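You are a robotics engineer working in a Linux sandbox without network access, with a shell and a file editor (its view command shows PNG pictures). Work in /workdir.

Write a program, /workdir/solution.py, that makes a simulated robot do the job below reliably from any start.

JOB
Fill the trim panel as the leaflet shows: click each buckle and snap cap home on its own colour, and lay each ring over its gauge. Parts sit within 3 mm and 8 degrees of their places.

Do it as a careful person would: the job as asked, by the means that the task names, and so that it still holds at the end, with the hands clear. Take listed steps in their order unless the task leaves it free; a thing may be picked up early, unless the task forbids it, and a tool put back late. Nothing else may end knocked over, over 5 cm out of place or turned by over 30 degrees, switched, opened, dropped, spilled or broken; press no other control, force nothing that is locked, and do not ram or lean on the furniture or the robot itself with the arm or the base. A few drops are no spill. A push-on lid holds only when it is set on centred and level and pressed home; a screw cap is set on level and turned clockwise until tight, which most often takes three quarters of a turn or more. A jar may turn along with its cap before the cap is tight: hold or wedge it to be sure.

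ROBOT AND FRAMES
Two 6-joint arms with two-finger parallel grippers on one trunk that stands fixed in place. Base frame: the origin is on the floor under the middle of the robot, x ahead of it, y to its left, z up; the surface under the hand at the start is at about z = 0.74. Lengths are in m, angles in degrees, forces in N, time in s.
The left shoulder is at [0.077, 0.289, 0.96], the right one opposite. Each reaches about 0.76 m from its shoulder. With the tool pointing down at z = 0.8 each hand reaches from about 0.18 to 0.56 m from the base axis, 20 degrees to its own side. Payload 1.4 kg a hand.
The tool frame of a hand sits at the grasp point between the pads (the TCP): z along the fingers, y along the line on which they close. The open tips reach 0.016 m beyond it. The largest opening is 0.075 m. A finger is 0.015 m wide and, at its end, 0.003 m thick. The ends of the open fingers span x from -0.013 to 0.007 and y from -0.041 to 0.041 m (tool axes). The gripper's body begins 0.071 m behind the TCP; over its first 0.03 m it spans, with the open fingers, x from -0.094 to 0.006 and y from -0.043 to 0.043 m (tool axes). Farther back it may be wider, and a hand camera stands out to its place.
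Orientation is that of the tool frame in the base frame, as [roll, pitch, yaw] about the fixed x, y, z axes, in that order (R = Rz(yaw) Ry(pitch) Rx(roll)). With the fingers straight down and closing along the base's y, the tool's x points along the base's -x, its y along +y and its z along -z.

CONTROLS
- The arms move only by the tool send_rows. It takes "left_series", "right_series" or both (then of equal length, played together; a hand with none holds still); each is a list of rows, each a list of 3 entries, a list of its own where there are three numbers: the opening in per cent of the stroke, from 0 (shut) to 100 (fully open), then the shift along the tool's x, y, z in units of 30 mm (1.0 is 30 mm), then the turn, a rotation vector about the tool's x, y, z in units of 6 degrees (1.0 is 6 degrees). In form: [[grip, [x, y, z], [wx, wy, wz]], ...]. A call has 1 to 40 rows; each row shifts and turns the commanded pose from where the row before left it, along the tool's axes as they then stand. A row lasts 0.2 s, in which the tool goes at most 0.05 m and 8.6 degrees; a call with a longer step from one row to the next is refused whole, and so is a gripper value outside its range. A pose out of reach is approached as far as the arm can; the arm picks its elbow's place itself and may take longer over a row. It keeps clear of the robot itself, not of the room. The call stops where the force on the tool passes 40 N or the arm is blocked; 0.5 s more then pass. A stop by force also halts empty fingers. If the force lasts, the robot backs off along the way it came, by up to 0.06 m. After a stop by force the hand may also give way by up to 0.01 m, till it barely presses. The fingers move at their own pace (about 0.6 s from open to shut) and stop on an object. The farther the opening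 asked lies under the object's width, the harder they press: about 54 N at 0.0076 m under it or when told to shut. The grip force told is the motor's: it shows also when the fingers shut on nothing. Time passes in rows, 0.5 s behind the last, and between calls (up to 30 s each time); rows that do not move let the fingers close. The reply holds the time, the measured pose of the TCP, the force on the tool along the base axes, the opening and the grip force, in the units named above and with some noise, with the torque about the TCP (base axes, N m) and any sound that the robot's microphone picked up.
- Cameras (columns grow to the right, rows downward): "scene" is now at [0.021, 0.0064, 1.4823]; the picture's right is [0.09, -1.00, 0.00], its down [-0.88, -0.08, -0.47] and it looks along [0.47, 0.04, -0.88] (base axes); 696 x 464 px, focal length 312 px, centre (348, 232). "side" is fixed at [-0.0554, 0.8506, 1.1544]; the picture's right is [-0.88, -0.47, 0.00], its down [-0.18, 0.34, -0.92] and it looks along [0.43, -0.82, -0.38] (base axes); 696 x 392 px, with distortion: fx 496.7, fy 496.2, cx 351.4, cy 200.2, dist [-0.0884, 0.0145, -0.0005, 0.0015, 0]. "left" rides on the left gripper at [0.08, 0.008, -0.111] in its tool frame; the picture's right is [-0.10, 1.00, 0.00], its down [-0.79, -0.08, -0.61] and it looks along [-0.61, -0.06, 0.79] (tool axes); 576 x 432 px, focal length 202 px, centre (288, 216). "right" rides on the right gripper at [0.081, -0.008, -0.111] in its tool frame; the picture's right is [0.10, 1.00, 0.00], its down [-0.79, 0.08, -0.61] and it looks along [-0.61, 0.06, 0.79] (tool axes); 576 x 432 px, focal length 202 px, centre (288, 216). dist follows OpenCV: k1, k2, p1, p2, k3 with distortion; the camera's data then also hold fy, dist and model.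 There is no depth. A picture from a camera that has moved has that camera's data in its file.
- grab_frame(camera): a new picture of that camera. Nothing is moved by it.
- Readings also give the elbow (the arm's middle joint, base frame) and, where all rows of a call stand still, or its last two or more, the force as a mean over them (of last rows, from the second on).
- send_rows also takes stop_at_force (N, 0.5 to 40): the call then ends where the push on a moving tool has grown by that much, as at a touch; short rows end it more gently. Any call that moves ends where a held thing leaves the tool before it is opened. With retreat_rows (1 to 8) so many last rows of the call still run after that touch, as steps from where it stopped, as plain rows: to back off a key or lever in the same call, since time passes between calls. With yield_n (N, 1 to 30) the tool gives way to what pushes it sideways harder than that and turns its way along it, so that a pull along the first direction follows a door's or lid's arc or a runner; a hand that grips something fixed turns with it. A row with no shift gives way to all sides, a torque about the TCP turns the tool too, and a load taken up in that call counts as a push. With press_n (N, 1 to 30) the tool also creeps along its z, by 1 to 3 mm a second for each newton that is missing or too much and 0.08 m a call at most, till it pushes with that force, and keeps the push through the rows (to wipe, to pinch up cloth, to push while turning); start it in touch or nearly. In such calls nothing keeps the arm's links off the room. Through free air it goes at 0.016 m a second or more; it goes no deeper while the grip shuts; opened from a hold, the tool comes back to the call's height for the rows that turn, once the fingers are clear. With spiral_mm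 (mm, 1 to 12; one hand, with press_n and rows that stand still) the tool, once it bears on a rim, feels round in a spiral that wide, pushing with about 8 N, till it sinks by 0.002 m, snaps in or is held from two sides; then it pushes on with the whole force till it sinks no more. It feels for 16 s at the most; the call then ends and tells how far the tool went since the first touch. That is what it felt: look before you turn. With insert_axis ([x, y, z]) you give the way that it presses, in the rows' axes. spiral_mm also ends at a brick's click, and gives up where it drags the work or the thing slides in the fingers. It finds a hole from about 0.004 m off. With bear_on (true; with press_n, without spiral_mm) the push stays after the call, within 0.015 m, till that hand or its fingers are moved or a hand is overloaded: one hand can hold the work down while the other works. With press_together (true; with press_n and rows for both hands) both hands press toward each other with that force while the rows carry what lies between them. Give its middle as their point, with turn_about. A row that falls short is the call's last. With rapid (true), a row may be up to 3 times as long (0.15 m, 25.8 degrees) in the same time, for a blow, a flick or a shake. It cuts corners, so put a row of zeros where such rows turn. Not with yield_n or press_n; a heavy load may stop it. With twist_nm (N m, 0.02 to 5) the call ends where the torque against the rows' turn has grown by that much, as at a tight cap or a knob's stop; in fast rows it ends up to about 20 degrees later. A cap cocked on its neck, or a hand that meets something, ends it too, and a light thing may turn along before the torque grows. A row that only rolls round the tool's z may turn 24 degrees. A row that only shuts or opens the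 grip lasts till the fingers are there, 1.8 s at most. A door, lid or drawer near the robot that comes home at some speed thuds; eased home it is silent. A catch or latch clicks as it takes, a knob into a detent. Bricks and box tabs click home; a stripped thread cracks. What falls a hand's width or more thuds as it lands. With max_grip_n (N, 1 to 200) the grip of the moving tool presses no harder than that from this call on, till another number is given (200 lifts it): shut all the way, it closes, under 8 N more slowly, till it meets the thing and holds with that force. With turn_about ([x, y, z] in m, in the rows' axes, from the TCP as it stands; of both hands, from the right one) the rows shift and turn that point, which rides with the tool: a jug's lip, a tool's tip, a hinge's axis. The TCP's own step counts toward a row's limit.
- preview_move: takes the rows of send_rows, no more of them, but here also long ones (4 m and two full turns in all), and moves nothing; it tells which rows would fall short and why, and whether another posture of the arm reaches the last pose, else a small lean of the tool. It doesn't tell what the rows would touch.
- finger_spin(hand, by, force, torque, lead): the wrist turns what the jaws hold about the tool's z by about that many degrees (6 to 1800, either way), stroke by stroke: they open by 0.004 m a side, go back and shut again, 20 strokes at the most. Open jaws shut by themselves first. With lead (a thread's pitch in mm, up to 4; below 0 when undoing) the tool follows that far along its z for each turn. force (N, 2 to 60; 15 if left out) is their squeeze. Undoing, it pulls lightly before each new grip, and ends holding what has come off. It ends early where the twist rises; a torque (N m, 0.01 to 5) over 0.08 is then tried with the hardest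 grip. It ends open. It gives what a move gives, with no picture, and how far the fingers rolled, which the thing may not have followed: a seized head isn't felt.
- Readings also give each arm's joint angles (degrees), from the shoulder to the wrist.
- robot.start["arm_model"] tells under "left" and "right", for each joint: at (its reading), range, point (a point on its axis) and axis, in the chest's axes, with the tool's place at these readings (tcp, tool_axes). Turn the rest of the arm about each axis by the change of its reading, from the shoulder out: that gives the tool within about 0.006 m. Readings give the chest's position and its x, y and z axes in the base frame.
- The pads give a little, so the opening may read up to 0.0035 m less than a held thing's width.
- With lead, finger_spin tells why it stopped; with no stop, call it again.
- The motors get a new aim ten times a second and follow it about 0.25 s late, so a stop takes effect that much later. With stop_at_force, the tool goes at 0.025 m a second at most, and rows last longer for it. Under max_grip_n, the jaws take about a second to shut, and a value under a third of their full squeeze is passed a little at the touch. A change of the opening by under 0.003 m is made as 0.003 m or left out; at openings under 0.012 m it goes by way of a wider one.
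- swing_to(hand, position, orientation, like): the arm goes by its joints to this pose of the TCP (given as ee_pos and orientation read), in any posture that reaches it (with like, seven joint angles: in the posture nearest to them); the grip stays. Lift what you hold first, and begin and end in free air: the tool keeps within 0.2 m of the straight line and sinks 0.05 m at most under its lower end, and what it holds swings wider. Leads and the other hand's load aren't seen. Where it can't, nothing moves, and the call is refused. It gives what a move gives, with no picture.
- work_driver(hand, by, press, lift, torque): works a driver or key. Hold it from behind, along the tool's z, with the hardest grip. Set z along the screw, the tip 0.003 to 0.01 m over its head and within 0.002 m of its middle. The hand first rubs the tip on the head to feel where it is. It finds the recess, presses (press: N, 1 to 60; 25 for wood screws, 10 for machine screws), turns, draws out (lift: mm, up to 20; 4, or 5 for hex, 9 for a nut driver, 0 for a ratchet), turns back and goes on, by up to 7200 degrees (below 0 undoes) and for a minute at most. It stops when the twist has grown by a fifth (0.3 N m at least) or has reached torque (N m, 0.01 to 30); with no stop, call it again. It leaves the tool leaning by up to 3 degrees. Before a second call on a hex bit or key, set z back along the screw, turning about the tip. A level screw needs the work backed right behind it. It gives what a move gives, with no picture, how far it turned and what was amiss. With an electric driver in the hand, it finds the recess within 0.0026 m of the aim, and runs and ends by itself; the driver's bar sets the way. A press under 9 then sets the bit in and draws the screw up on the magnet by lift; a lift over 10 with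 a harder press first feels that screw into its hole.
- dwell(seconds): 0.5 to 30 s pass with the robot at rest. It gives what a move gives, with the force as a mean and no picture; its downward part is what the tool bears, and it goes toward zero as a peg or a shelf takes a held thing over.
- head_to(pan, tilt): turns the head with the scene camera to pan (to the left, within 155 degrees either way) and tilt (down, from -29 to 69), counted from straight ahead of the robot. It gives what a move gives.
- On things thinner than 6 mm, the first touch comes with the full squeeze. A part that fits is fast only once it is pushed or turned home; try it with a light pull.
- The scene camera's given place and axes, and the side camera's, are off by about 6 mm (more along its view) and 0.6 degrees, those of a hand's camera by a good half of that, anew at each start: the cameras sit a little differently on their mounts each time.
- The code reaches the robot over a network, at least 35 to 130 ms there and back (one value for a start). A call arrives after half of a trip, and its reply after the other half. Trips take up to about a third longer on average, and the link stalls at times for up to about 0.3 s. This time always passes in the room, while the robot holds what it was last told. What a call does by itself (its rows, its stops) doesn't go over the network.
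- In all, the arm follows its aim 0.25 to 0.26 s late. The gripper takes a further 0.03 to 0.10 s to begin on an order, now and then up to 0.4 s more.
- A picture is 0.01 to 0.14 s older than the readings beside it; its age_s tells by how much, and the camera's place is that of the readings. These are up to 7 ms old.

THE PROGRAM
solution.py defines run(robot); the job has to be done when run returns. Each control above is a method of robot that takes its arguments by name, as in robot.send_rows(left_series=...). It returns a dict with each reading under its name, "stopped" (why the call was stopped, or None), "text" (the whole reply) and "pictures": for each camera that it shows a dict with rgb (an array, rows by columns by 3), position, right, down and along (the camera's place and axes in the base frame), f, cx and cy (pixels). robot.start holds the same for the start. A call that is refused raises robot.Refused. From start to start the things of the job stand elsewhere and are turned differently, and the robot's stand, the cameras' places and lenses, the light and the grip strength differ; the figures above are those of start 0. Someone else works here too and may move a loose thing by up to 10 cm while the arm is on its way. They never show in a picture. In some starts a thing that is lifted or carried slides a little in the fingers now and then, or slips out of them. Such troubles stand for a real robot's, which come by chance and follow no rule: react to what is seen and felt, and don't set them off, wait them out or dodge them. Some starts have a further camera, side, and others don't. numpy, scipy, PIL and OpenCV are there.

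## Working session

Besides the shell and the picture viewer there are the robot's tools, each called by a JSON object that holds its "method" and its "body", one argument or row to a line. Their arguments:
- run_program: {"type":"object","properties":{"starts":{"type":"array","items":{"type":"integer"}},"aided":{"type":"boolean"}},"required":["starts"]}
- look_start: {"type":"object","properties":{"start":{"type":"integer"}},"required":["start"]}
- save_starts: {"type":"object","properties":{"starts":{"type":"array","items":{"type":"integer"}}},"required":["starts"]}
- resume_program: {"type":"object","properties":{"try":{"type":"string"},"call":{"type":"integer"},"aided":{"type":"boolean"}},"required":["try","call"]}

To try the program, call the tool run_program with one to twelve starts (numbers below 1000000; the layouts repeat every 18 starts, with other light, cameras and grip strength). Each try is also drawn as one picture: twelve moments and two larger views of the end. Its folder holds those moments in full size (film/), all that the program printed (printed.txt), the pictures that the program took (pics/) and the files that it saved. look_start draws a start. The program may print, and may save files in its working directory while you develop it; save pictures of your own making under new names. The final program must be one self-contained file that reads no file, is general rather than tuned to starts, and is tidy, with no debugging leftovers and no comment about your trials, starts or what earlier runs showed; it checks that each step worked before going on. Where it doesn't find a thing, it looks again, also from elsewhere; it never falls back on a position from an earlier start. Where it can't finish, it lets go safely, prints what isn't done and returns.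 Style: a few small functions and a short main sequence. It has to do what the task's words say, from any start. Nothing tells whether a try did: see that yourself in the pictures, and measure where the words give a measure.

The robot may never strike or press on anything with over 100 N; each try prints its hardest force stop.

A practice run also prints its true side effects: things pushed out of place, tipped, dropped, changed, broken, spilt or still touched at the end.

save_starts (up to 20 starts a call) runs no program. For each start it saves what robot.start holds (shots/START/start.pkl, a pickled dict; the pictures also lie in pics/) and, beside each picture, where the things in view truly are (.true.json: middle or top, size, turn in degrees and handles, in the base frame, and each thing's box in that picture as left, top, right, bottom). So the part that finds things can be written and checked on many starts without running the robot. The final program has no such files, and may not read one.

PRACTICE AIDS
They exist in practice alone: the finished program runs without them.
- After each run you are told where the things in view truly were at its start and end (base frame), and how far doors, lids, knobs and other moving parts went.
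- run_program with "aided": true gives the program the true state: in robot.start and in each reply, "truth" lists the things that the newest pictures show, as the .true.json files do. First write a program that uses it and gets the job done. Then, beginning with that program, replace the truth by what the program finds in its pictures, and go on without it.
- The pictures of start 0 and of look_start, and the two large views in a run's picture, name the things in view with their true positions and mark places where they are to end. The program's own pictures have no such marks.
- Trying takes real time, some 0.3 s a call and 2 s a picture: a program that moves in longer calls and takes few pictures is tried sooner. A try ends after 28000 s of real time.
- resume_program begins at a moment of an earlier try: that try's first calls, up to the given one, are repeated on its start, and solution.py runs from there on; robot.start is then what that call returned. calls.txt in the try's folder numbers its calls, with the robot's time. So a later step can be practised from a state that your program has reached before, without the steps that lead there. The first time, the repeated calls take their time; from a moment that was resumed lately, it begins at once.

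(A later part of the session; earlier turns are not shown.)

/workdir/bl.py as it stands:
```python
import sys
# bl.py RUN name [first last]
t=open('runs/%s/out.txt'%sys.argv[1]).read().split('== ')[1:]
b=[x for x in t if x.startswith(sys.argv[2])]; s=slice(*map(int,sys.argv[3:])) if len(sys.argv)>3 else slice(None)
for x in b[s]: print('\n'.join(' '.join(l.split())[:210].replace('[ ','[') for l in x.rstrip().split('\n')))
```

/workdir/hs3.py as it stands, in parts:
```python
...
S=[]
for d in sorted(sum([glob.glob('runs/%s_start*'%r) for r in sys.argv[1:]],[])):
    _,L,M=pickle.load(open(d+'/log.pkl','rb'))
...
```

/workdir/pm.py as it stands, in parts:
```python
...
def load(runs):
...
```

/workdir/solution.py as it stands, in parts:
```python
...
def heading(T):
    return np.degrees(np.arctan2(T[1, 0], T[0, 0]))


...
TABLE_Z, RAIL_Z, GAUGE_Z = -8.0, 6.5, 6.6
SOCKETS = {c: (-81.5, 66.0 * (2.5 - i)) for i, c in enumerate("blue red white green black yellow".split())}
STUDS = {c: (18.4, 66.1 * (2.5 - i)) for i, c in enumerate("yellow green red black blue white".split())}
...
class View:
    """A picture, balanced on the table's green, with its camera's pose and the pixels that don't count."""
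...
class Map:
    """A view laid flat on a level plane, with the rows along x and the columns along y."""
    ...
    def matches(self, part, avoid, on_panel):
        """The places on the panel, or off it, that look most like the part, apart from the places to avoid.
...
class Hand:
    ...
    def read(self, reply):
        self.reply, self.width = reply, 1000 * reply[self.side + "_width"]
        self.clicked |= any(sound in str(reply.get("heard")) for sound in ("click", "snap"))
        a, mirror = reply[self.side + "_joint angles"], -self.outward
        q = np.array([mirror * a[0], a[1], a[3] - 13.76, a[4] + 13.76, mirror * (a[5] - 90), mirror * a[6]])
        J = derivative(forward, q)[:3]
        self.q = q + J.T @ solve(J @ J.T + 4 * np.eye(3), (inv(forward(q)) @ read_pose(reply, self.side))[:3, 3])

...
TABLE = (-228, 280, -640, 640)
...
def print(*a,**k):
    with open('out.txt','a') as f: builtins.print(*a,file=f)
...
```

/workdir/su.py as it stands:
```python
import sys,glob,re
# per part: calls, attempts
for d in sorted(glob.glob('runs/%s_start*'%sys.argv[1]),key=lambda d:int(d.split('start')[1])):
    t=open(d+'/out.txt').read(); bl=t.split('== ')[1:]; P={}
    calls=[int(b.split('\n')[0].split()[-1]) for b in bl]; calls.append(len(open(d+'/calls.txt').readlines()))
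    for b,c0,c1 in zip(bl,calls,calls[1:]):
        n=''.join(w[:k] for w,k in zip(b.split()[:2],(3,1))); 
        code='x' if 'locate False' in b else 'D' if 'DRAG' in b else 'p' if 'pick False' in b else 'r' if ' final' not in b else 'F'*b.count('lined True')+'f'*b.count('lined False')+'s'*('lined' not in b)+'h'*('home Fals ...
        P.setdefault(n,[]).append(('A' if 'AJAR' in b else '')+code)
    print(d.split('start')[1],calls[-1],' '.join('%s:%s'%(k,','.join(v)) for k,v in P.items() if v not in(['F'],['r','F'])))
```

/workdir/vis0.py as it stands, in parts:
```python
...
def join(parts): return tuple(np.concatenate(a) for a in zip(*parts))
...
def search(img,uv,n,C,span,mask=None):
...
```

{"method": "run_program", "body": {
  "starts": [2017,156,157,158,159,160,161,168,170,171],
  "aided": true
}}

```text
start 2017: the program ran to its end; ended at 1504 s after 1039 calls; force stops 0; side effects: none; picture: runs/054_start2017/film.png
truly, at the start (base frame, m): round ring middle [0.561, -0.463, 0.757], turned -81.0 degrees; d-shaped ring middle [0.465, -0.389, 0.757], turned -81.0 degrees; square ring middle [0.629, -0.363, 0.757], turned -81.0 degrees; triangle ring middle [0.483, -0.475, 0.757], turned -81.0 degrees; oval ring middle [0.547, -0.376, 0.757], turned -81.0 degrees; buckle tongue middle [0.497, 0.284, 0.746], turned -79.0 degrees; buckle tongue middle [0.41, 0.157, 0.746], turned -104.0 degrees; buckle tongue middle [0.689, 0.185, 0.746], turned -113.0 degrees; buckle tongue middle [0.69, 0.27, 0.746], turned -117.0 degrees; buckle tongue middle [0.405, 0.27, 0.746], turned -57.0 degrees; buckle tongue middle [0.492, 0.161, 0.746], turned -70.0 degrees; snap cap middle [0.37, 0.017, 0.745], turned 36.0 degrees; snap cap middle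 [0.468, 0.414, 0.745], turned 123.0 degrees; snap cap middle [0.381, -0.548, 0.745], turned -143.0 degrees; snap cap middle [0.334, 0.236, 0.745], turned 174.0 degrees; snap cap middle [0.703, -0.005, 0.745], turned -117.0 degrees
truly, at the end (base frame, m): round ring middle [0.622, 0.06, 0.751], turned -6.0 degrees; d-shaped ring middle [0.622, -0.02, 0.751], turned -91.0 degrees; square ring middle [0.622, -0.1, 0.751], turned -90.0 degrees; triangle ring middle [0.619, -0.177, 0.751], turned 30.0 degrees; oval ring middle [0.622, -0.26, 0.751], turned -92.0 degrees; buckle tongue middle [0.462, 0.065, 0.754], turned -90.0 degrees; buckle tongue middle [0.462, -0.001, 0.754], turned -90.0 degrees; buckle tongue middle [0.462, -0.067, 0.754], turned -90.0 degrees; buckle tongue middle [0.462, -0.133, 0.754], turned -90.0 degrees; buckle tongue middle [0.462, -0.199, 0.754], turned -90.0 degrees; buckle tongue middle [0.462, -0.265, 0.754], turned -90.0 degrees; snap cap middle [0.563, 0.065, 0.756], turned 51.0 degrees; snap cap middle [0.563, -0.001, 0.756], turned 76.0 degrees; snap cap middle [0.563, -0.067, 0.756], turned -69.0 degrees; snap cap middle [0.563, -0.133, 0.756], turned 96.0 degrees; snap cap middle [0.563, -0.199, 0.756], turned -103.0 degrees
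All parts are in their places.

start 156: the program ran to its end; ended at 1226 s after 863 calls; force stops 0; side effects: none; picture: runs/054_start156/film.png
truly, at the start (base frame, m): round ring middle [0.408, -0.298, 0.757], turned -92.0 degrees; d-shaped ring middle [0.329, -0.207, 0.757], turned -92.0 degrees; square ring middle [0.494, -0.213, 0.757], turned -92.0 degrees; triangle ring middle [0.33, -0.295, 0.757], turned -92.0 degrees; oval ring middle [0.411, -0.21, 0.757], turned -92.0 degrees; buckle tongue middle [0.389, 0.395, 0.746], turned -81.0 degrees; buckle tongue middle [0.279, 0.328, 0.746], turned -97.0 degrees; buckle tongue middle [0.475, 0.323, 0.746], turned -98.0 degrees; buckle tongue middle [0.581, 0.348, 0.746], turned -122.0 degrees; buckle tongue middle [0.309, 0.458, 0.746], turned -62.0 degrees; buckle tongue middle [0.397, 0.335, 0.746], turned -93.0 degrees; snap cap middle [0.303, 0.135, 0.745], turned -114.0 degrees; snap cap middle [0.503, 0.506, 0.745], turned 118.0 degrees; snap cap middle [0.406, -0.392, 0.745], turned 173.0 degrees; snap cap middle [0.274, 0.264, 0.745], turned -30.0 degrees; snap cap middle [0.402, 0.289, 0.745], turned 29.0 degrees
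truly, at the end (base frame, m): round ring middle [0.522, 0.21, 0.751], turned -46.0 degrees; d-shaped ring middle [0.522, 0.13, 0.751], turned -89.0 degrees; square ring middle [0.523, 0.05, 0.751], turned -90.0 degrees; triangle ring middle [0.526, -0.03, 0.751], turned -89.0 degrees; oval ring middle [0.522, -0.11, 0.751], turned -90.0 degrees; buckle tongue middle [0.362, 0.215, 0.754], turned -90.0 degrees; buckle tongue middle [0.362, 0.149, 0.754], turned -90.0 degrees; buckle tongue middle [0.362, 0.083, 0.754], turned -90.0 degrees; buckle tongue middle [0.362, 0.017, 0.754], turned -90.0 degrees; buckle tongue middle [0.362, -0.049, 0.754], turned -90.0 degrees; buckle tongue middle [0.362, -0.115, 0.754], turned -90.0 degrees; snap cap middle [0.463, 0.215, 0.756], turned -128.0 degrees; snap cap middle [0.463, 0.149, 0.756], turned 73.0 degrees; snap cap middle [0.463, 0.083, 0.756], turned -126.0 degrees; snap cap middle [0.463, 0.017, 0.756], turned 0.0 degrees; snap cap middle [0.463, -0.049, 0.756], turned -61.0 degrees
All parts are in their places.

start 157: the program ran to its end; ended at 1608 s after 1115 calls; force stops 0; side effects: none; picture: runs/054_start157/film.png
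truly, at the start (base frame, m): round ring middle [0.641, -0.458, 0.757], turned -91.0 degrees; d-shaped ring middle [0.56, -0.368, 0.757], turned -91.0 degrees; square ring middle [0.725, -0.371, 0.757], turned -91.0 degrees; triangle ring middle [0.562, -0.456, 0.757], turned -91.0 degrees; oval ring middle [0.642, -0.37, 0.757], turned -91.0 degrees; buckle tongue middle [0.546, 0.346, 0.746], turned -101.0 degrees; buckle tongue middle [0.448, 0.246, 0.746], turned -100.0 degrees; buckle tongue middle [0.724, 0.191, 0.746], turned -100.0 degrees; buckle tongue middle [0.627, 0.361, 0.746], turned -85.0 degrees; buckle tongue middle [0.431, 0.352, 0.746], turned -87.0 degrees; buckle tongue middle [0.612, 0.234, 0.746], turned -100.0 degrees; snap cap middle [0.455, -0.344, 0.745], turned 48.0 degrees; snap cap middle [0.397, -0.103, 0.745], turned 92.0 degrees; snap cap middle [0.758, -0.124, 0.745], turned -60.0 degrees; snap cap middle [0.545, -0.29, 0.745], turned 156.0 degrees; snap cap middle [0.435, -0.24, 0.745], turned 73.0 degrees
truly, at the end (base frame, m): round ring middle [0.672, 0.11, 0.751], turned -15.0 degrees; d-shaped ring middle [0.673, 0.029, 0.751], turned -90.0 degrees; square ring middle [0.672, -0.05, 0.751], turned -90.0 degrees; triangle ring middle [0.676, -0.131, 0.751], turned -91.0 degrees; oval ring middle [0.672, -0.211, 0.751], turned -90.0 degrees; buckle tongue middle [0.512, 0.115, 0.754], turned -90.0 degrees; buckle tongue middle [0.512, 0.049, 0.754], turned -90.0 degrees; buckle tongue middle [0.512, -0.017, 0.754], turned -90.0 degrees; buckle tongue middle [0.512, -0.083, 0.754], turned -90.0 degrees; buckle tongue middle [0.512, -0.149, 0.754], turned -90.0 degrees; buckle tongue middle [0.512, -0.215, 0.754], turned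 -90.0 degrees; snap cap middle [0.613, 0.115, 0.756], turned 108.0 degrees; snap cap middle [0.613, 0.049, 0.756], turned 107.0 degrees; snap cap middle [0.613, -0.017, 0.756], turned -29.0 degrees; snap cap middle [0.613, -0.083, 0.756], turned 112.0 degrees; snap cap middle [0.613, -0.149, 0.756], turned 74.0 degrees
All parts are in their places.

start 158: the program ran to its end; ended at 1336 s after 899 calls; force stops 0; side effects: none; picture: runs/054_start158/film.png
truly, at the start (base frame, m): round ring middle [0.46, -0.358, 0.757], turned -72.0 degrees; d-shaped ring middle [0.354, -0.3, 0.757], turned -72.0 degrees; square ring middle [0.511, -0.248, 0.757], turned -72.0 degrees; triangle ring middle [0.386, -0.382, 0.757], turned -72.0 degrees; oval ring middle [0.432, -0.274, 0.757], turned -72.0 degrees; buckle tongue middle [0.457, 0.448, 0.746], turned -88.0 degrees; buckle tongue middle [0.355, 0.341, 0.746], turned -121.0 degrees; buckle tongue middle [0.615, 0.321, 0.746], turned -79.0 degrees; buckle tongue middle [0.441, 0.391, 0.746], turned -85.0 degrees; buckle tongue middle [0.335, 0.45, 0.746], turned -65.0 degrees; buckle tongue middle [0.435, 0.313, 0.746], turned -78.0 degrees; snap cap middle [0.338, 0.073, 0.745], turned -88.0 degrees; snap cap middle [0.536, 0.322, 0.745], turned 94.0 degrees; snap cap middle [0.327, -0.028, 0.745], turned 3.0 degrees; snap cap middle [0.33, 0.143, 0.745], turned -153.0 degrees; snap cap middle [0.681, 0.078, 0.745], turned 97.0 degrees
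truly, at the end (base frame, m): round ring middle [0.573, 0.21, 0.751], turned 4.0 degrees; d-shaped ring middle [0.572, 0.13, 0.751], turned -90.0 degrees; square ring middle [0.572, 0.05, 0.751], turned 0.0 degrees; triangle ring middle [0.57, -0.026, 0.751], turned 31.0 degrees; oval ring middle [0.572, -0.11, 0.751], turned -90.0 degrees; buckle tongue middle [0.412, 0.215, 0.754], turned -90.0 degrees; buckle tongue middle [0.412, 0.149, 0.754], turned -90.0 degrees; buckle tongue middle [0.412, 0.083, 0.754], turned -90.0 degrees; buckle tongue middle [0.412, 0.017, 0.754], turned -90.0 degrees; buckle tongue middle [0.412, -0.049, 0.754], turned -90.0 degrees; buckle tongue middle [0.412, -0.115, 0.754], turned -90.0 degrees; snap cap middle [0.513, 0.215, 0.756], turned -58.0 degrees; snap cap middle [0.513, 0.149, 0.756], turned 79.0 degrees; snap cap middle [0.513, 0.083, 0.756], turned 18.0 degrees; snap cap middle [0.513, 0.017, 0.756], turned -153.0 degrees; snap cap middle [0.513, -0.049, 0.756], turned 52.0 degrees
All parts are in their places.

start 159: the program ran to its end; ended at 1714 s after 1136 calls; force stops 0; side effects: none; picture: runs/054_start159/film.png
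truly, at the start (base frame, m): round ring middle [0.644, -0.362, 0.757], turned -58.0 degrees; d-shaped ring middle [0.527, -0.331, 0.757], turned -58.0 degrees; square ring middle [0.668, -0.244, 0.757], turned -58.0 degrees; triangle ring middle [0.577, -0.404, 0.757], turned -58.0 degrees; oval ring middle [0.597, -0.287, 0.757], turned -58.0 degrees; buckle tongue middle [0.548, 0.393, 0.746], turned -90.0 degrees; buckle tongue middle [0.473, 0.342, 0.746], turned -83.0 degrees; buckle tongue middle [0.672, 0.341, 0.746], turned -87.0 degrees; buckle tongue middle [0.719, 0.418, 0.746], turned -116.0 degrees; buckle tongue middle [0.466, 0.463, 0.746], turned -80.0 degrees; buckle tongue middle [0.547, 0.335, 0.746], turned -93.0 degrees; snap cap middle [0.438, -0.131, 0.745], turned 168.0 degrees; snap cap middle [0.442, 0.154, 0.745], turned 53.0 degrees; snap cap middle [0.419, -0.186, 0.745], turned 38.0 degrees; snap cap middle [0.448, 0.217, 0.745], turned -123.0 degrees; snap cap middle [0.752, 0.255, 0.745], turned -110.0 degrees
truly, at the end (base frame, m): round ring middle [0.672, 0.21, 0.751], turned 3.0 degrees; d-shaped ring middle [0.672, 0.13, 0.751], turned -88.0 degrees; square ring middle [0.672, 0.05, 0.751], turned 1.0 degrees; triangle ring middle [0.669, -0.026, 0.751], turned 30.0 degrees; oval ring middle [0.672, -0.11, 0.751], turned -89.0 degrees; buckle tongue middle [0.512, 0.215, 0.754], turned -90.0 degrees; buckle tongue middle [0.512, 0.149, 0.754], turned -90.0 degrees; buckle tongue middle [0.512, 0.083, 0.754], turned -90.0 degrees; buckle tongue middle [0.512, 0.017, 0.754], turned -90.0 degrees; buckle tongue middle [0.512, -0.049, 0.754], turned -90.0 degrees; buckle tongue middle [0.512, -0.115, 0.754], turned -90.0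 degrees; snap cap middle [0.613, 0.215, 0.756], turned -163.0 degrees; snap cap middle [0.613, 0.149, 0.756], turned 54.0 degrees; snap cap middle [0.613, 0.083, 0.756], turned 84.0 degrees; snap cap middle [0.613, 0.017, 0.756], turned -137.0 degrees; snap cap middle [0.613, -0.049, 0.756], turned -153.0 degrees
All parts are in their places.

start 160: the program ran to its end; ended at 1390 s after 949 calls; force stops 0; side effects: none; picture: runs/054_start160/film.png
truly, at the start (base frame, m): round ring middle [0.572, -0.318, 0.757], turned -92.0 degrees; d-shaped ring middle [0.492, -0.227, 0.757], turned -92.0 degrees; square ring middle [0.658, -0.232, 0.757], turned -92.0 degrees; triangle ring middle [0.493, -0.315, 0.757], turned -92.0 degrees; oval ring middle [0.575, -0.23, 0.757], turned -92.0 degrees; buckle tongue middle [0.513, 0.469, 0.746], turned -96.0 degrees; buckle tongue middle [0.383, 0.381, 0.746], turned -85.0 degrees; buckle tongue middle [0.685, 0.396, 0.746], turned -87.0 degrees; buckle tongue middle [0.613, 0.46, 0.746], turned -115.0 degrees; buckle tongue middle [0.394, 0.499, 0.746], turned -60.0 degrees; buckle tongue middle [0.528, 0.396, 0.746], turned -85.0 degrees; snap cap middle [0.376, -0.011, 0.745], turned -126.0 degrees; snap cap middle [0.364, 0.294, 0.745], turned -102.0 degrees; snap cap middle [0.406, -0.118, 0.745], turned -164.0 degrees; snap cap middle [0.373, 0.099, 0.745], turned -86.0 degrees; snap cap middle [0.39, 0.193, 0.745], turned -25.0 degrees
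truly, at the end (base frame, m): round ring middle [0.622, 0.26, 0.751], turned -2.0 degrees; d-shaped ring middle [0.622, 0.18, 0.751], turned -89.0 degrees; square ring middle [0.622, 0.099, 0.751], turned 0.0 degrees; triangle ring middle [0.627, 0.02, 0.751], turned -88.0 degrees; oval ring middle [0.621, -0.06, 0.751], turned -90.0 degrees; buckle tongue middle [0.462, 0.265, 0.754], turned -90.0 degrees; buckle tongue middle [0.462, 0.199, 0.754], turned -90.0 degrees; buckle tongue middle [0.462, 0.133, 0.754], turned -90.0 degrees; buckle tongue middle [0.462, 0.067, 0.754], turned -90.0 degrees; buckle tongue middle [0.462, 0.001, 0.754], turned -90.0 degrees; buckle tongue middle [0.462, -0.065, 0.754], turned -90.0 degrees; snap cap middle [0.563, 0.265, 0.756], turned -79.0 degrees; snap cap middle [0.563, 0.199, 0.756], turned -117.0 degrees; snap cap middle [0.563, 0.133, 0.756], turned -178.0 degrees; snap cap middle [0.563, 0.067, 0.756], turned -86.0 degrees; snap cap middle [0.563, 0.001, 0.756], turned -41.0 degrees
All parts are in their places.

start 161: the program ran to its end; ended at 1294 s after 859 calls; force stops 0; side effects: none; picture: runs/054_start161/film.png
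truly, at the start (base frame, m): round ring middle [0.482, -0.375, 0.757], turned -76.0 degrees; d-shaped ring middle [0.381, -0.309, 0.757], turned -76.0 degrees; square ring middle [0.541, -0.27, 0.757], turned -76.0 degrees; triangle ring middle [0.405, -0.394, 0.757], turned -76.0 degrees; oval ring middle [0.461, -0.29, 0.757], turned -76.0 degrees; buckle tongue middle [0.463, 0.416, 0.746], turned -86.0 degrees; buckle tongue middle [0.364, 0.348, 0.746], turned -84.0 degrees; buckle tongue middle [0.544, 0.339, 0.746], turned -88.0 degrees; buckle tongue middle [0.65, 0.353, 0.746], turned -118.0 degrees; buckle tongue middle [0.355, 0.41, 0.746], turned -95.0 degrees; buckle tongue middle [0.445, 0.32, 0.746], turned -100.0 degrees; snap cap middle [0.314, 0.177, 0.745], turned -99.0 degrees; snap cap middle [0.389, 0.495, 0.745], turned 117.0 degrees; snap cap middle [0.303, -0.323, 0.745], turned -66.0 degrees; snap cap middle [0.343, 0.226, 0.745], turned 148.0 degrees; snap cap middle [0.333, 0.109, 0.745], turned 40.0 degrees
truly, at the end (base frame, m): round ring middle [0.572, 0.209, 0.751], turned -2.0 degrees; d-shaped ring middle [0.572, 0.13, 0.751], turned -89.0 degrees; square ring middle [0.573, 0.05, 0.751], turned -89.0 degrees; triangle ring middle [0.576, -0.03, 0.751], turned -89.0 degrees; oval ring middle [0.572, -0.111, 0.751], turned -90.0 degrees; buckle tongue middle [0.412, 0.215, 0.754], turned -90.0 degrees; buckle tongue middle [0.412, 0.149, 0.754], turned -90.0 degrees; buckle tongue middle [0.412, 0.083, 0.754], turned -90.0 degrees; buckle tongue middle [0.412, 0.017, 0.754], turned -90.0 degrees; buckle tongue middle [0.412, -0.049, 0.754], turned -90.0 degrees; buckle tongue middle [0.412, -0.115, 0.754], turned -90.0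 degrees; snap cap middle [0.513, 0.215, 0.756], turned -84.0 degrees; snap cap middle [0.513, 0.149, 0.756], turned 71.0 degrees; snap cap middle [0.513, 0.083, 0.756], turned 33.0 degrees; snap cap middle [0.513, 0.017, 0.756], turned 132.0 degrees; snap cap middle [0.513, -0.049, 0.756], turned 10.0 degrees
All parts are in their places.

start 168: the program ran to its end; ended at 2042 s after 1323 calls; force stops 1, the hardest at 40 N; side effects: none; picture: runs/054_start168/film.png
truly, at the start (base frame, m): round ring middle [0.536, -0.417, 0.757], turned -101.0 degrees; d-shaped ring middle [0.471, -0.315, 0.757], turned -101.0 degrees; square ring middle [0.633, -0.346, 0.757], turned -101.0 degrees; triangle ring middle [0.458, -0.402, 0.757], turned -101.0 degrees; oval ring middle [0.552, -0.33, 0.757], turned -101.0 degrees; buckle tongue middle [0.548, 0.309, 0.746], turned -87.0 degrees; buckle tongue middle [0.429, 0.223, 0.746], turned -90.0 degrees; buckle tongue middle [0.677, 0.219, 0.746], turned -62.0 degrees; buckle tongue middle [0.676, 0.352, 0.746], turned -120.0 degrees; buckle tongue middle [0.465, 0.282, 0.746], turned -93.0 degrees; buckle tongue middle [0.547, 0.25, 0.746], turned -87.0 degrees; snap cap middle [0.457, -0.149, 0.745], turned 93.0 degrees; snap cap middle [0.404, -0.182, 0.745], turned -70.0 degrees; snap cap middle [0.444, -0.066, 0.745], turned 127.0 degrees; snap cap middle [0.432, 0.088, 0.745], turned 56.0 degrees; snap cap middle [0.439, 0.039, 0.745], turned -40.0 degrees
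truly, at the end (base frame, m): round ring middle [0.672, 0.11, 0.751], turned -25.0 degrees; d-shaped ring middle [0.672, 0.03, 0.751], turned -91.0 degrees; square ring middle [0.671, -0.05, 0.751], turned -90.0 degrees; triangle ring middle [0.676, -0.13, 0.751], turned -90.0 degrees; oval ring middle [0.671, -0.21, 0.751], turned -89.0 degrees; buckle tongue middle [0.512, 0.115, 0.754], turned -90.0 degrees; buckle tongue middle [0.512, 0.049, 0.754], turned -90.0 degrees; buckle tongue middle [0.512, -0.017, 0.754], turned -90.0 degrees; buckle tongue middle [0.676, 0.352, 0.746], turned -120.0 degrees; buckle tongue middle [0.512, -0.149, 0.754], turned -90.0 degrees; buckle tongue middle [0.512, -0.215, 0.754], turned -90.0 degrees; snap cap middle [0.613, 0.049, 0.756], turned -40.0 degrees; snap cap middle [0.613, -0.017, 0.756], turned 128.0 degrees; snap cap middle [0.613, -0.083, 0.756], turned 26.0 degrees; snap cap middle [0.613, -0.149, 0.756], turned -69.0 degrees; snap cap middle [0.613, -0.215, 0.756], turned 28.0 degrees
Not done: green buckle

start 170: the program ran to its end; ended at 1994 s after 1385 calls; force stops 0; side effects: none; picture: runs/054_start170/film.png
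truly, at the start (base frame, m): round ring middle [0.598, -0.441, 0.757], turned -103.0 degrees; d-shaped ring middle [0.538, -0.336, 0.757], turned -103.0 degrees; square ring middle [0.699, -0.375, 0.757], turned -103.0 degrees; triangle ring middle [0.522, -0.423, 0.757], turned -103.0 degrees; oval ring middle [0.619, -0.356, 0.757], turned -103.0 degrees; buckle tongue middle [0.548, 0.334, 0.746], turned -75.0 degrees; buckle tongue middle [0.435, 0.211, 0.746], turned -92.0 degrees; buckle tongue middle [0.747, 0.212, 0.746], turned -110.0 degrees; buckle tongue middle [0.655, 0.278, 0.746], turned -83.0 degrees; buckle tongue middle [0.447, 0.352, 0.746], turned -70.0 degrees; buckle tongue middle [0.565, 0.244, 0.746], turned -92.0 degrees; snap cap middle [0.409, -0.093, 0.745], turned -91.0 degrees; snap cap middle [0.423, -0.146, 0.745], turned -140.0 degrees; snap cap middle [0.423, -0.226, 0.745], turned -70.0 degrees; snap cap middle [0.445, 0.102, 0.745], turned 164.0 degrees; snap cap middle [0.404, 0.106, 0.745], turned 89.0 degrees
truly, at the end (base frame, m): round ring middle [0.673, 0.11, 0.751], turned -28.0 degrees; d-shaped ring middle [0.672, 0.03, 0.751], turned -90.0 degrees; square ring middle [0.672, -0.05, 0.751], turned -92.0 degrees; triangle ring middle [0.677, -0.13, 0.751], turned -89.0 degrees; oval ring middle [0.672, -0.21, 0.751], turned -91.0 degrees; buckle tongue middle [0.512, 0.115, 0.754], turned -90.0 degrees; buckle tongue middle [0.512, 0.049, 0.754], turned -90.0 degrees; buckle tongue middle [0.512, -0.017, 0.754], turned -90.0 degrees; buckle tongue middle [0.512, -0.083, 0.754], turned -90.0 degrees; buckle tongue middle [0.512, -0.149, 0.754], turned -90.0 degrees; buckle tongue middle [0.512, -0.215, 0.754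], turned -90.0 degrees; snap cap middle [0.613, 0.115, 0.756], turned -61.0 degrees; snap cap middle [0.613, 0.049, 0.756], turned -128.0 degrees; snap cap middle [0.613, -0.017, 0.756], turned -54.0 degrees; snap cap middle [0.613, -0.083, 0.756], turned 139.0 degrees; snap cap middle [0.613, -0.149, 0.756], turned 58.0 degrees
All parts are in their places.

start 171: the program ran to its end; ended at 1573 s after 1103 calls; force stops 0; side effects: none; picture: runs/054_start171/film.png
truly, at the start (base frame, m): round ring middle [0.529, -0.491, 0.757], turned -110.0 degrees; d-shaped ring middle [0.48, -0.38, 0.757], turned -110.0 degrees; square ring middle [0.636, -0.436, 0.757], turned -110.0 degrees; triangle ring middle [0.455, -0.465, 0.757], turned -110.0 degrees; oval ring middle [0.558, -0.408, 0.757], turned -110.0 degrees; buckle tongue middle [0.559, 0.247, 0.746], turned -68.0 degrees; buckle tongue middle [0.467, 0.203, 0.746], turned -105.0 degrees; buckle tongue middle [0.619, 0.178, 0.746], turned -112.0 degrees; buckle tongue middle [0.712, 0.183, 0.746], turned -93.0 degrees; buckle tongue middle [0.449, 0.287, 0.746], turned -88.0 degrees; buckle tongue middle [0.547, 0.185, 0.746], turned -93.0 degrees; snap cap middle [0.438, 0.018, 0.745], turned 46.0 degrees; snap cap middle [0.587, 0.392, 0.745], turned -171.0 degrees; snap cap middle [0.437, -0.191, 0.745], turned 89.0 degrees; snap cap middle [0.426, -0.05, 0.745], turned 67.0 degrees; snap cap middle [0.418, 0.118, 0.745], turned 81.0 degrees
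truly, at the end (base frame, m): round ring middle [0.672, 0.06, 0.751], turned -34.0 degrees; d-shaped ring middle [0.673, -0.02, 0.751], turned -89.0 degrees; square ring middle [0.672, -0.1, 0.751], turned -88.0 degrees; triangle ring middle [0.676, -0.18, 0.751], turned -90.0 degrees; oval ring middle [0.672, -0.26, 0.751], turned -91.0 degrees; buckle tongue middle [0.512, 0.065, 0.754], turned -90.0 degrees; buckle tongue middle [0.512, -0.001, 0.754], turned -90.0 degrees; buckle tongue middle [0.512, -0.067, 0.754], turned -90.0 degrees; buckle tongue middle [0.512, -0.133, 0.754], turned -90.0 degrees; buckle tongue middle [0.512, -0.199, 0.754], turned -90.0 degrees; buckle tongue middle [0.512, -0.265, 0.754], turned -90.0 degrees; snap cap middle [0.613, 0.065, 0.756], turned 47.0 degrees; snap cap middle [0.613, -0.001, 0.756], turned 143.0 degrees; snap cap middle [0.613, -0.067, 0.756], turned 89.0 degrees; snap cap middle [0.613, -0.133, 0.756], turned 50.0 degrees; snap cap middle [0.613, -0.199, 0.756], turned 48.0 degrees
All parts are in their places.
```

```bash
cd /workdir; python su.py 054; python bl.py 054_start168 "green buckle" | cut -c1-150; grep -n "STOPPED.*force" runs/054_start168/out.txt
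```

```text
156 863 blub:F!!! redb:F! whib:F!! greb:r,F! blab:F! yelb:F!
157 1115 blub:F!! redb:F!! whib:F!! greb:F!!! blab:r,F!!! yelb:r,F!! redc:D,D,D,r,F
158 899 blub:p,F!!! redb:F!! whib:F!!!!! greb:F!! blab:F! yelb:F!
159 1136 blub:F!!! redb:F!! whib:F!!! greb:D,D,r,F!!!! blab:F!!! yelb:r,F!! redc:F!! bluc:D,D,r,F whic:F!
160 949 blub:F!! redb:F!! whib:F!!!!!! greb:F!! blab:x,F,As yelb:F!! bluc:F!
161 859 blub:F!!!! redb:F!!! whib:F!! greb:p,r,F!!! blab:F!! yelb:F!
168 1323 blub:F!! redb:F!! whib:FF! greb:x,p,x,r,r,r,x,p,r,r,r,p,r,r,r,r blab:r,FF!!!!!!!! yelb:r,F!! yelc:F! grec:F! redc:F! squr:Fh
170 1385 blub:F!! redb:F!! whib:r,F! greb:FF!! blab:r,FFF!!!!!!!!v,F!! yelb:r,FFF!!!!!!!!v,F!! grec:F! redc:F! blac:p,F!
171 1103 blub:F!! redb:F! whib:p,F!! greb:r,F!! blab:r,F!!! yelb:r,F!!! yelc:F! grec:F! redc:F! whic:D,D,D,D,r,F
2017 1039 blub:F!! redb:F! whib:F!! greb:F! blab:r,F!!!! yelb:p,r,F!!!! bluc:D,D,r,F trir:Fh
green buckle call 172
locate False [-176. -126. -8. -10.] 34:78/25,15,55,54 35/35/35 32/32/28
green buckle call 180
locate True [-49.4 -40.1 0. -88.4] 35:67/24,33,57,75,73 36/35/34 30/28/24
plan left cost 23 tilt 48 [-155. 420. -8. 15.]
pick False w 34.9/35.6 36:87/40 37:79/38 38:78/40
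green buckle call 205
locate False [-206. -138. -8. 180.] 39:83/33,38 36/36/35 23/22
green buckle call 213
locate True [-57. -39.5 0. -89.1] 40:92/23,30,57,51,57 37/36/36 32/31/27
plan left cost 22 tilt 48 [-155. 420. -8. 15.]
pick True w 33.9/35.6 [-1.3 0. -5.9 0. 1.6 0. ] 41:89/43 42:80/45 43:78/51 44:79/42
STOPPED 247 stopped in row 6 (left hand): the held thing left the tool; the commanded pose is now the measured one
put [-10.3 87.5 56.4 105.5]
green buckle call 254
locate True [-70.3 -33.6 0. -178.6] 45:90/51,38,53 34/34/34 32/30
plan right cost 19 tilt 20 [-179. -420. -8. 60.]
pick True w 35.8/35.6 [0.9 -0. -0.2 0. 0.1 0. ] 46:93/36 47:94/39
STOPPED 268 stopped in row 8 (right hand): the held thing left the tool; the commanded pose is now the measured one
put [-48.4 -223.9 55.4 127.1]
green buckle call 275
locate True [-70.3 -33.5 0. -178.3] 48:94/51,33,56 34/34/34 32/31
plan right cost 19 tilt 20 [-179. -420. -8. 60.]
pick True w 35.8/35.6 [-0.3 0. 0.3 0. 0.3 0. ] 49:95/36 50:94/39
STOPPED 291 stopped in row 8 (right hand): the held thing left the tool; the commanded pose is now the measured one
put [-48.5 -225.3 56.7 127.4]
green buckle call 484
locate False [-60. -52. 0. -90.] 74:92/42,51 36/34/34 31/31
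green buckle call 492
locate True [-70.2 -33.5 0. -179. ] 75:96/50,45,53 35/35/33 33/26
plan right cost 19 tilt 20 [-179. -420. -8. 60.]
pick False w 52.8/35.6 76:95/34
green buckle call 503
locate True [-70.8 -33.4 0. 179.6] 77:87/15,16,61,54,60 33/33/33 33/33/28
plan right cost 19 tilt 20 [-179. -420. -8. 60.]
pick True w 35.8/35.6 [-0.4 0. 3.3 0. 0.2 -0. ] 78:93/38 79:94/41
STOPPED 520 stopped in row 9 (right hand): the arm was blocked (hand on something outside); the commanded pose is now the
put [-58.4 -57.5 40.7 152. ]
green buckle call 527
locate True [-70.9 -33.5 0. -180. ] 80:93/14,15,61,44,59 34/34/34 33/33/28
plan right cost 19 tilt 20 [-179. -420. -8. 60.]
pick True w 35.8/35.6 [-0.3 0. 1.6 -0. -0.1 0. ] 81:94/36 82:94/39
STOPPED 546 stopped in row 8 (right hand): the held thing left the tool; the commanded pose is now the measured one
put [-50.4 -225.8 53.1 126.9]
green buckle call 553
locate True [-70.6 -33.5 0. 179.7] 83:90/15,15,60,43,59 35/35/34 33/33/30
plan right cost 19 tilt 20 [-179. -420. -8. 60.]
pick True w 35.8/35.6 [-1.1 0. 4.4 0. 0.3 -0. ] 84:95/36 85:93/35 86:93/35
STOPPED 570 stopped in row 9 (right hand): the arm was blocked (hand on something outside); the commanded pose is now the
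put [-163.8 -437.5 54.3 57.4]
green buckle call 583
locate True [-70.4 -33.2 0. 179.6] 87:90/11,16,60,45,58 36/35/34 33/33/28
plan right cost 19 tilt 20 [-191. -60. -8. -60.]
pick False w 53.1/35.6 88:96/35
green buckle call 594
locate True [-70.4 -33.8 0. -178. ] 89:97/57,2,40,3,58 38/35/33 30/24/23
plan right cost 19 tilt 20 [-179. -420. -8. 60.]
pick True w 35.8/35.6 [0.3 -0. 0.3 -0. -0. 0. ] 90:93/36 91:93/39 92:93/36
STOPPED 611 stopped in row 8 (right hand): the held thing left the tool; the commanded pose is now the measured one
put [-50.9 -225.8 55.8 127.5]
green buckle call 618
locate True [-70.3 -33.6 0. -178.8] 93:98/54,39,57 37/36/34 32/25
plan right cost 19 tilt 20 [-179. -420. -8. 60.]
pick True w 35.8/35.6 [-0.7 0. 2.8 -0. -0. 0. ] 94:94/38 95:93/36 96:95/36
STOPPED 635 stopped in row 9 (right hand): the arm was blocked (hand on something outside); the commanded pose is now the
STOPPED 636 stopped in row 1 (right hand): the force on the tool passed its limit at 40 N (the readings are from after the
put [-49.7 -44.7 51.4 158.4]
green buckle call 642
locate True [-70.3 -33.6 0. -178.8] 97:97/56,6,6,40,54 34/34/33 31/25/23
plan right cost 18 tilt 20 [-185. 40. -8. -45.]
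pick True w 35.8/35.6 [0.8 -0. -1.4 -0. -0.4 -0. ] 98:95/43 99:93/39 100:95/36 101:95/42
STOPPED 670 stopped in row 7 (right hand): the held thing left the tool; the commanded pose is now the measured one
put [-86.5 -9.1 54.4 -136.4]
green buckle call 677
locate True [-70.5 -33.7 0. -178. ] 102:97/63,5,4,42,63 34/34/33 31/26/24
plan right cost 19 tilt 20 [-179. -420. -8. 60.]
pick True w 35.8/35.6 [-0.5 0. 3.9 0. 0.3 0. ] 103:94/36 104:96/38
STOPPED 693 stopped in row 9 (right hand): the arm was blocked (hand on something outside); the commanded pose is now the
put [-63.3 -23.7 50.3 157.7]
149:    STOPPED 636 stopped in row 1 (right hand): the force on the tool passed its limit at 40 N (the readings are from after the
```

```bash
cd /workdir; cat > g3.py <<'EOF'
from solution import *
import sys
ck=pickle.load(open('runs/054_start168/ck0172.pkl','rb')); sc=View.__new__(View); sc.__dict__.update(ck['scene']); sc.image=sc.image.astype(np.float32)
f=Map(sc,TABLE,TABLE_Z+7,2); c8=lambda a:np.clip(a,0,255).astype(np.uint8)[...,::-1]; g8=lambda a:cv2.cvtColor(np.clip(a*255,0,255).astype(np.uint8),cv2.COLOR_GRAY2BGR)
im=np.vstack([i[::-1,::-1] for i in (c8(f.image*1.3),g8(f.like['green']))]); cv2.imwrite('v/a.png',cv2.resize(im,None,fx=2,fy=2,interpolation=cv2.INTER_CUBIC))
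i,j=int((81+228)/2),int((402+640)/2); print(sc.gain,f.image[i-8:i+9:4,j-8:j+9:4].reshape(-1,3).round().tolist(),f.image[i+25,j],f.image[i,j+25])
EOF
python g3.py
```

```text
[0.8 0.8 0.8] [[46.0, 70.0, 50.0], [76.0, 109.0, 79.0], [65.0, 93.0, 67.0], [62.0, 91.0, 65.0], [86.0, 116.0, 87.0], [52.0, 80.0, 54.0], [94.0, 132.0, 99.0], [40.0, 68.0, 41.0], [88.0, 117.0, 91.0], [46.0, 76.0, 46.0], [71.0, 100.0, 75.0], [82.0, 117.0, 85.0], [111.0, 148.0, 113.0], [82.0, 118.0, 85.0], [52.0, 85.0, 54.0], [95.0, 122.0, 98.0], [63.0, 91.0, 64.0], [83.0, 116.0, 87.0], [111.0, 152.0, 115.0], [115.0, 154.0, 120.0], [81.0, 107.0, 83.0], [105.0, 132.0, 108.0], [62.0, 91.0, 65.0], [104.0, 133.0, 109.0], [107.0, 137.0, 113.0]] [112.6 135.  117.6] [109.9 133.9 115.5]
```

View /workdir/v/a.png

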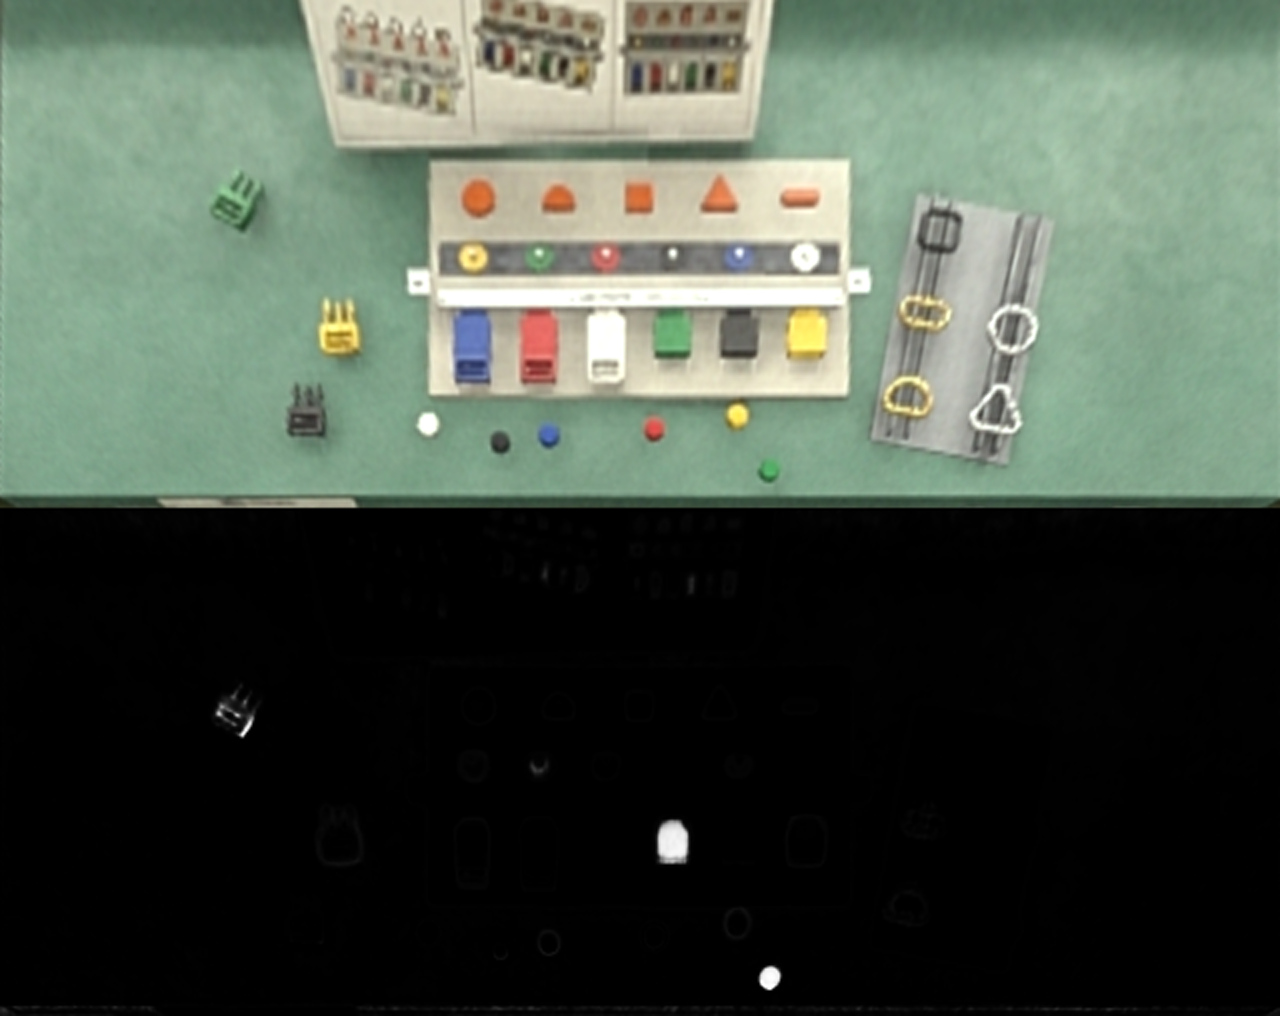

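```bash
cd /workdir; cat > g4.py <<'EOF'
from solution import *
import glob,re,collections
# first successful locate of each part: scene, true place, hand view
D=[]
for run in sorted(sum([glob.glob('runs/%s_start*'%r) for r in ('039','048','051','052','054')],[])):
    t=open(run+'/out.txt').read().split('== ')[1:]; seen=set()
    for b in t:
        name=' '.join(b.split()[:2]); m=re.search(r'locate True \[(.*?)\] (\d+):\S+ (\S+) (\S+)',b)
        if name in seen or not m or not('pick True' in b or 'DRAG' in b): continue
        seen.add(name); x,y,z,yaw=map(float,m.group(1).split())
        if z==0: continue
        D.append(dict(run=run,name=name,ck=int(b.split()[3]),pose=(x,y,z,yaw),i=int(m.group(2)),head=m.group(3),hand=m.group(4)))
D.append(dict(run='runs/054_start168',name='green buckle',ck=172,pose=(84,401,-8,-30),i=None,head='0/35',hand='0'))
pickle.dump(D,open('g4.pkl','wb'))
by=collections.defaultdict(list)
for d in D: by[d['name']].append((int(d['head'].split('/')[0]),d['head'],d['hand'],d['run'][5:].replace('start','')))
for n,v in by.items(): v.sort(); print(n,len(v),'median',v[len(v)//2][0],[x[1:] for x in v[:3]])
EOF
python g4.py
```

```text
blue buckle 54 median 77 [('69/63/35', '75/63', '054_168'), ('72/65/31', '77/63', '048_117'), ('72/65/31', '78/64', '052_145')]
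red buckle 54 median 75 [('69/55/36', '78/61', '052_151'), ('69/58/34', '80/60', '048_104'), ('70/61/32', '80/62', '054_159')]
white buckle 54 median 69 [('53/42/35', '51/39/24', '052_149'), ('57/40/32', '57/43/31', '054_168'), ('64/45/33', '53/44/17', '039_91')]
green buckle 54 median 60 [('0/35', '0', '054_168'), ('44/36/36', '54/48', '052_155'), ('48/37/33', '55/44', '048_107')]
black buckle 54 median 75 [('64/61/35', '75/57', '052_145'), ('66/58/37', '74/56', '054_2017'), ('67/63/36', '80/61', '039_96')]
yellow buckle 54 median 70 [('59/52/30', '80/59/28', '051_130'), ('62/58/31', '78/60/16', '054_2017'), ('64/56/33', '57/47', '039_95')]
yellow cap 54 median 82 [('79/36', '77/31', '054_156'), ('79/42/37', '79/31', '039_96'), ('80/36/25', '76', '039_98')]
green cap 54 median 81 [('77/25', '71/33', '052_146'), ('77/31', '76', '048_102'), ('78/25/17', '76/35', '048_110')]
red cap 54 median 83 [('57/34/19', '66', '052_149'), ('75/29/21', '61/34', '054_157'), ('77/38/28', '66', '051_131')]
black cap 54 median 76 [('62/56/35', '79/38/37', '054_159'), ('63/54/42', '79/39/37', '052_149'), ('65/55/45', '78/41/38', '054_168')]
blue cap 54 median 83 [('57/35', '59/40', '052_145'), ('70/34', '60/27', '054_2017'), ('79/31', '60/36', '039_91')]
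white cap 52 median 83 [('79/39/39', '79/29/28', '048_117'), ('79/49/31', '81/33/30', '054_158'), ('80/33/33', '77/44/44', '048_119')]
round ring 49 median 56 [('41/37/29', '57/26/22', '039_100'), ('42/40/30', '50/22/21', '054_161'), ('44/43/29', '55/25/24', '052_152')]
D ring 51 median 60 [('38/37/26', '62/52/40', '054_2017'), ('39/38/26', '48/42/31', '039_95'), ('46/45/34', '58/50/39', '054_157')]
square ring 53 median 63 [('31/29/29', '32/31/28', '051_124'), ('51/48/40', '49/37/32', '039_95'), ('51/50/36', '59/42/36', '052_152')]
triangle ring 52 median 53 [('39/39/36', '38/31/25', '039_98'), ('41/38/33', '46/26/26', '054_161'), ('42/40/36', '58/34/29', '052_152')]
oval ring 52 median 54 [('32/32/17', '41/35/19', '039_95'), ('35/34/16', '61/51/32', '054_2017'), ('39/37/19', '68/53/28', '039_96')]
```

```bash
cd /workdir; cat > g5.py <<'EOF'
import solution
from solution import *
D=[d for d in pickle.load(open('g4.pkl','rb')) if 'green' in d['name']]
parts={p.name:p for p in [*map(Tongue, SOCKETS), *map(Cap, STUDS)]}
def local(f,a=0.04,b=0.1):
    r,g,bl=np.moveaxis(np.log(np.maximum(f.image,0)+20),-1,0); green=g-np.maximum(r,bl); w=f.like['table']+1e-4
    ground=cv2.GaussianBlur(green*w,(0,0),30/f.step)/cv2.GaussianBlur(w,(0,0),30/f.step)
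    return (np.clip((green-ground-a)/b,0,1)*f.shown).astype(np.float32)
def score(f,p,clue,d):
    f.like['green']=clue; avoid=[(x+dx,y,20) for x,y in SOCKETS.values() for dx in(14,36)]+[(x,y,9) for x,y in STUDS.values()]
    P=f.peaks; f.peaks=lambda s,y,c:P(s,y,6); m=f.matches(p,avoid,False); del f.peaks
    t=[(s,T) for s,T in m if norm(T[:2,3]-d['pose'][:2])<14]; o=[s for s,T in m if norm(T[:2,3]-d['pose'][:2])>=45]
    dy=abs((heading(t[0][1])-d['pose'][3]+180)%360-180) if t and p.period>15 else 0
    return (t[0][0] if t else 0),(o[0] if o else 0),dy
R={}
for d in D:
    p=parts[d['name']]; ck=pickle.load(open(d['run']+'/ck%04d.pkl'%d['ck'],'rb')); sc=View.__new__(View); sc.__dict__.update(ck['scene']); sc.image=sc.image.astype(np.float32)
    f=Map(sc,TABLE,TABLE_Z+.6*p.height,2); old=f.like['green']
    for k,c in dict(old=old,loc=local(f),loc2=local(f,.02,.1),mix=np.maximum(old,local(f))).items(): R.setdefault((d['name'],k),[]).append((*score(f,p,c,d),d['run'][5:]))
for k,v in R.items():
    a=np.array([x[:3] for x in v]); print(k,'true min/5%/med',(100*np.percentile(a[:,0],[0,5,50])).round(),'false max/med',(100*np.percentile(a[:,1],[100,50])).round(),'margin',(100*np.sort(a[:,0]-a[:,1])[:4]).round(),'yaw',np.sort(a[:,2])[-3:])
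EOF
time python g5.py
```

```text
('green buckle', 'old') true min/5%/med [31. 49. 61.] false max/med [40. 36.] margin [-5. 10. 11. 13.] yaw [ 8.2 10.4 11.1]
('green buckle', 'loc') true min/5%/med [64. 67. 72.] false max/med [46. 40.] margin [25. 25. 25. 28.] yaw [8.2 8.7 9.4]
('green buckle', 'loc2') true min/5%/med [67. 70. 74.] false max/med [49. 43.] margin [25. 25. 27. 28.] yaw [ 7.1  8.2 10.2]
('green buckle', 'mix') true min/5%/med [64. 67. 72.] false max/med [46. 40.] margin [25. 25. 26. 28.] yaw [8.2 8.7 9.4]
('green cap', 'old') true min/5%/med [78. 78. 82.] false max/med [45.  9.] margin [36. 45. 60. 61.] yaw [0. 0. 0.]
('green cap', 'loc') true min/5%/med [74. 75. 79.] false max/med [57. 12.] margin [26. 32. 33. 38.] yaw [0. 0. 0.]
('green cap', 'loc2') true min/5%/med [70. 72. 77.] false max/med [51. 19.] margin [27. 28. 29. 31.] yaw [0. 0. 0.]
('green cap', 'mix') true min/5%/med [74. 75. 79.] false max/med [57. 13.] margin [25. 33. 33. 38.] yaw [0. 0. 0.]
real	4m9.077s
user	4m8.956s
sys	0m0.319s
```

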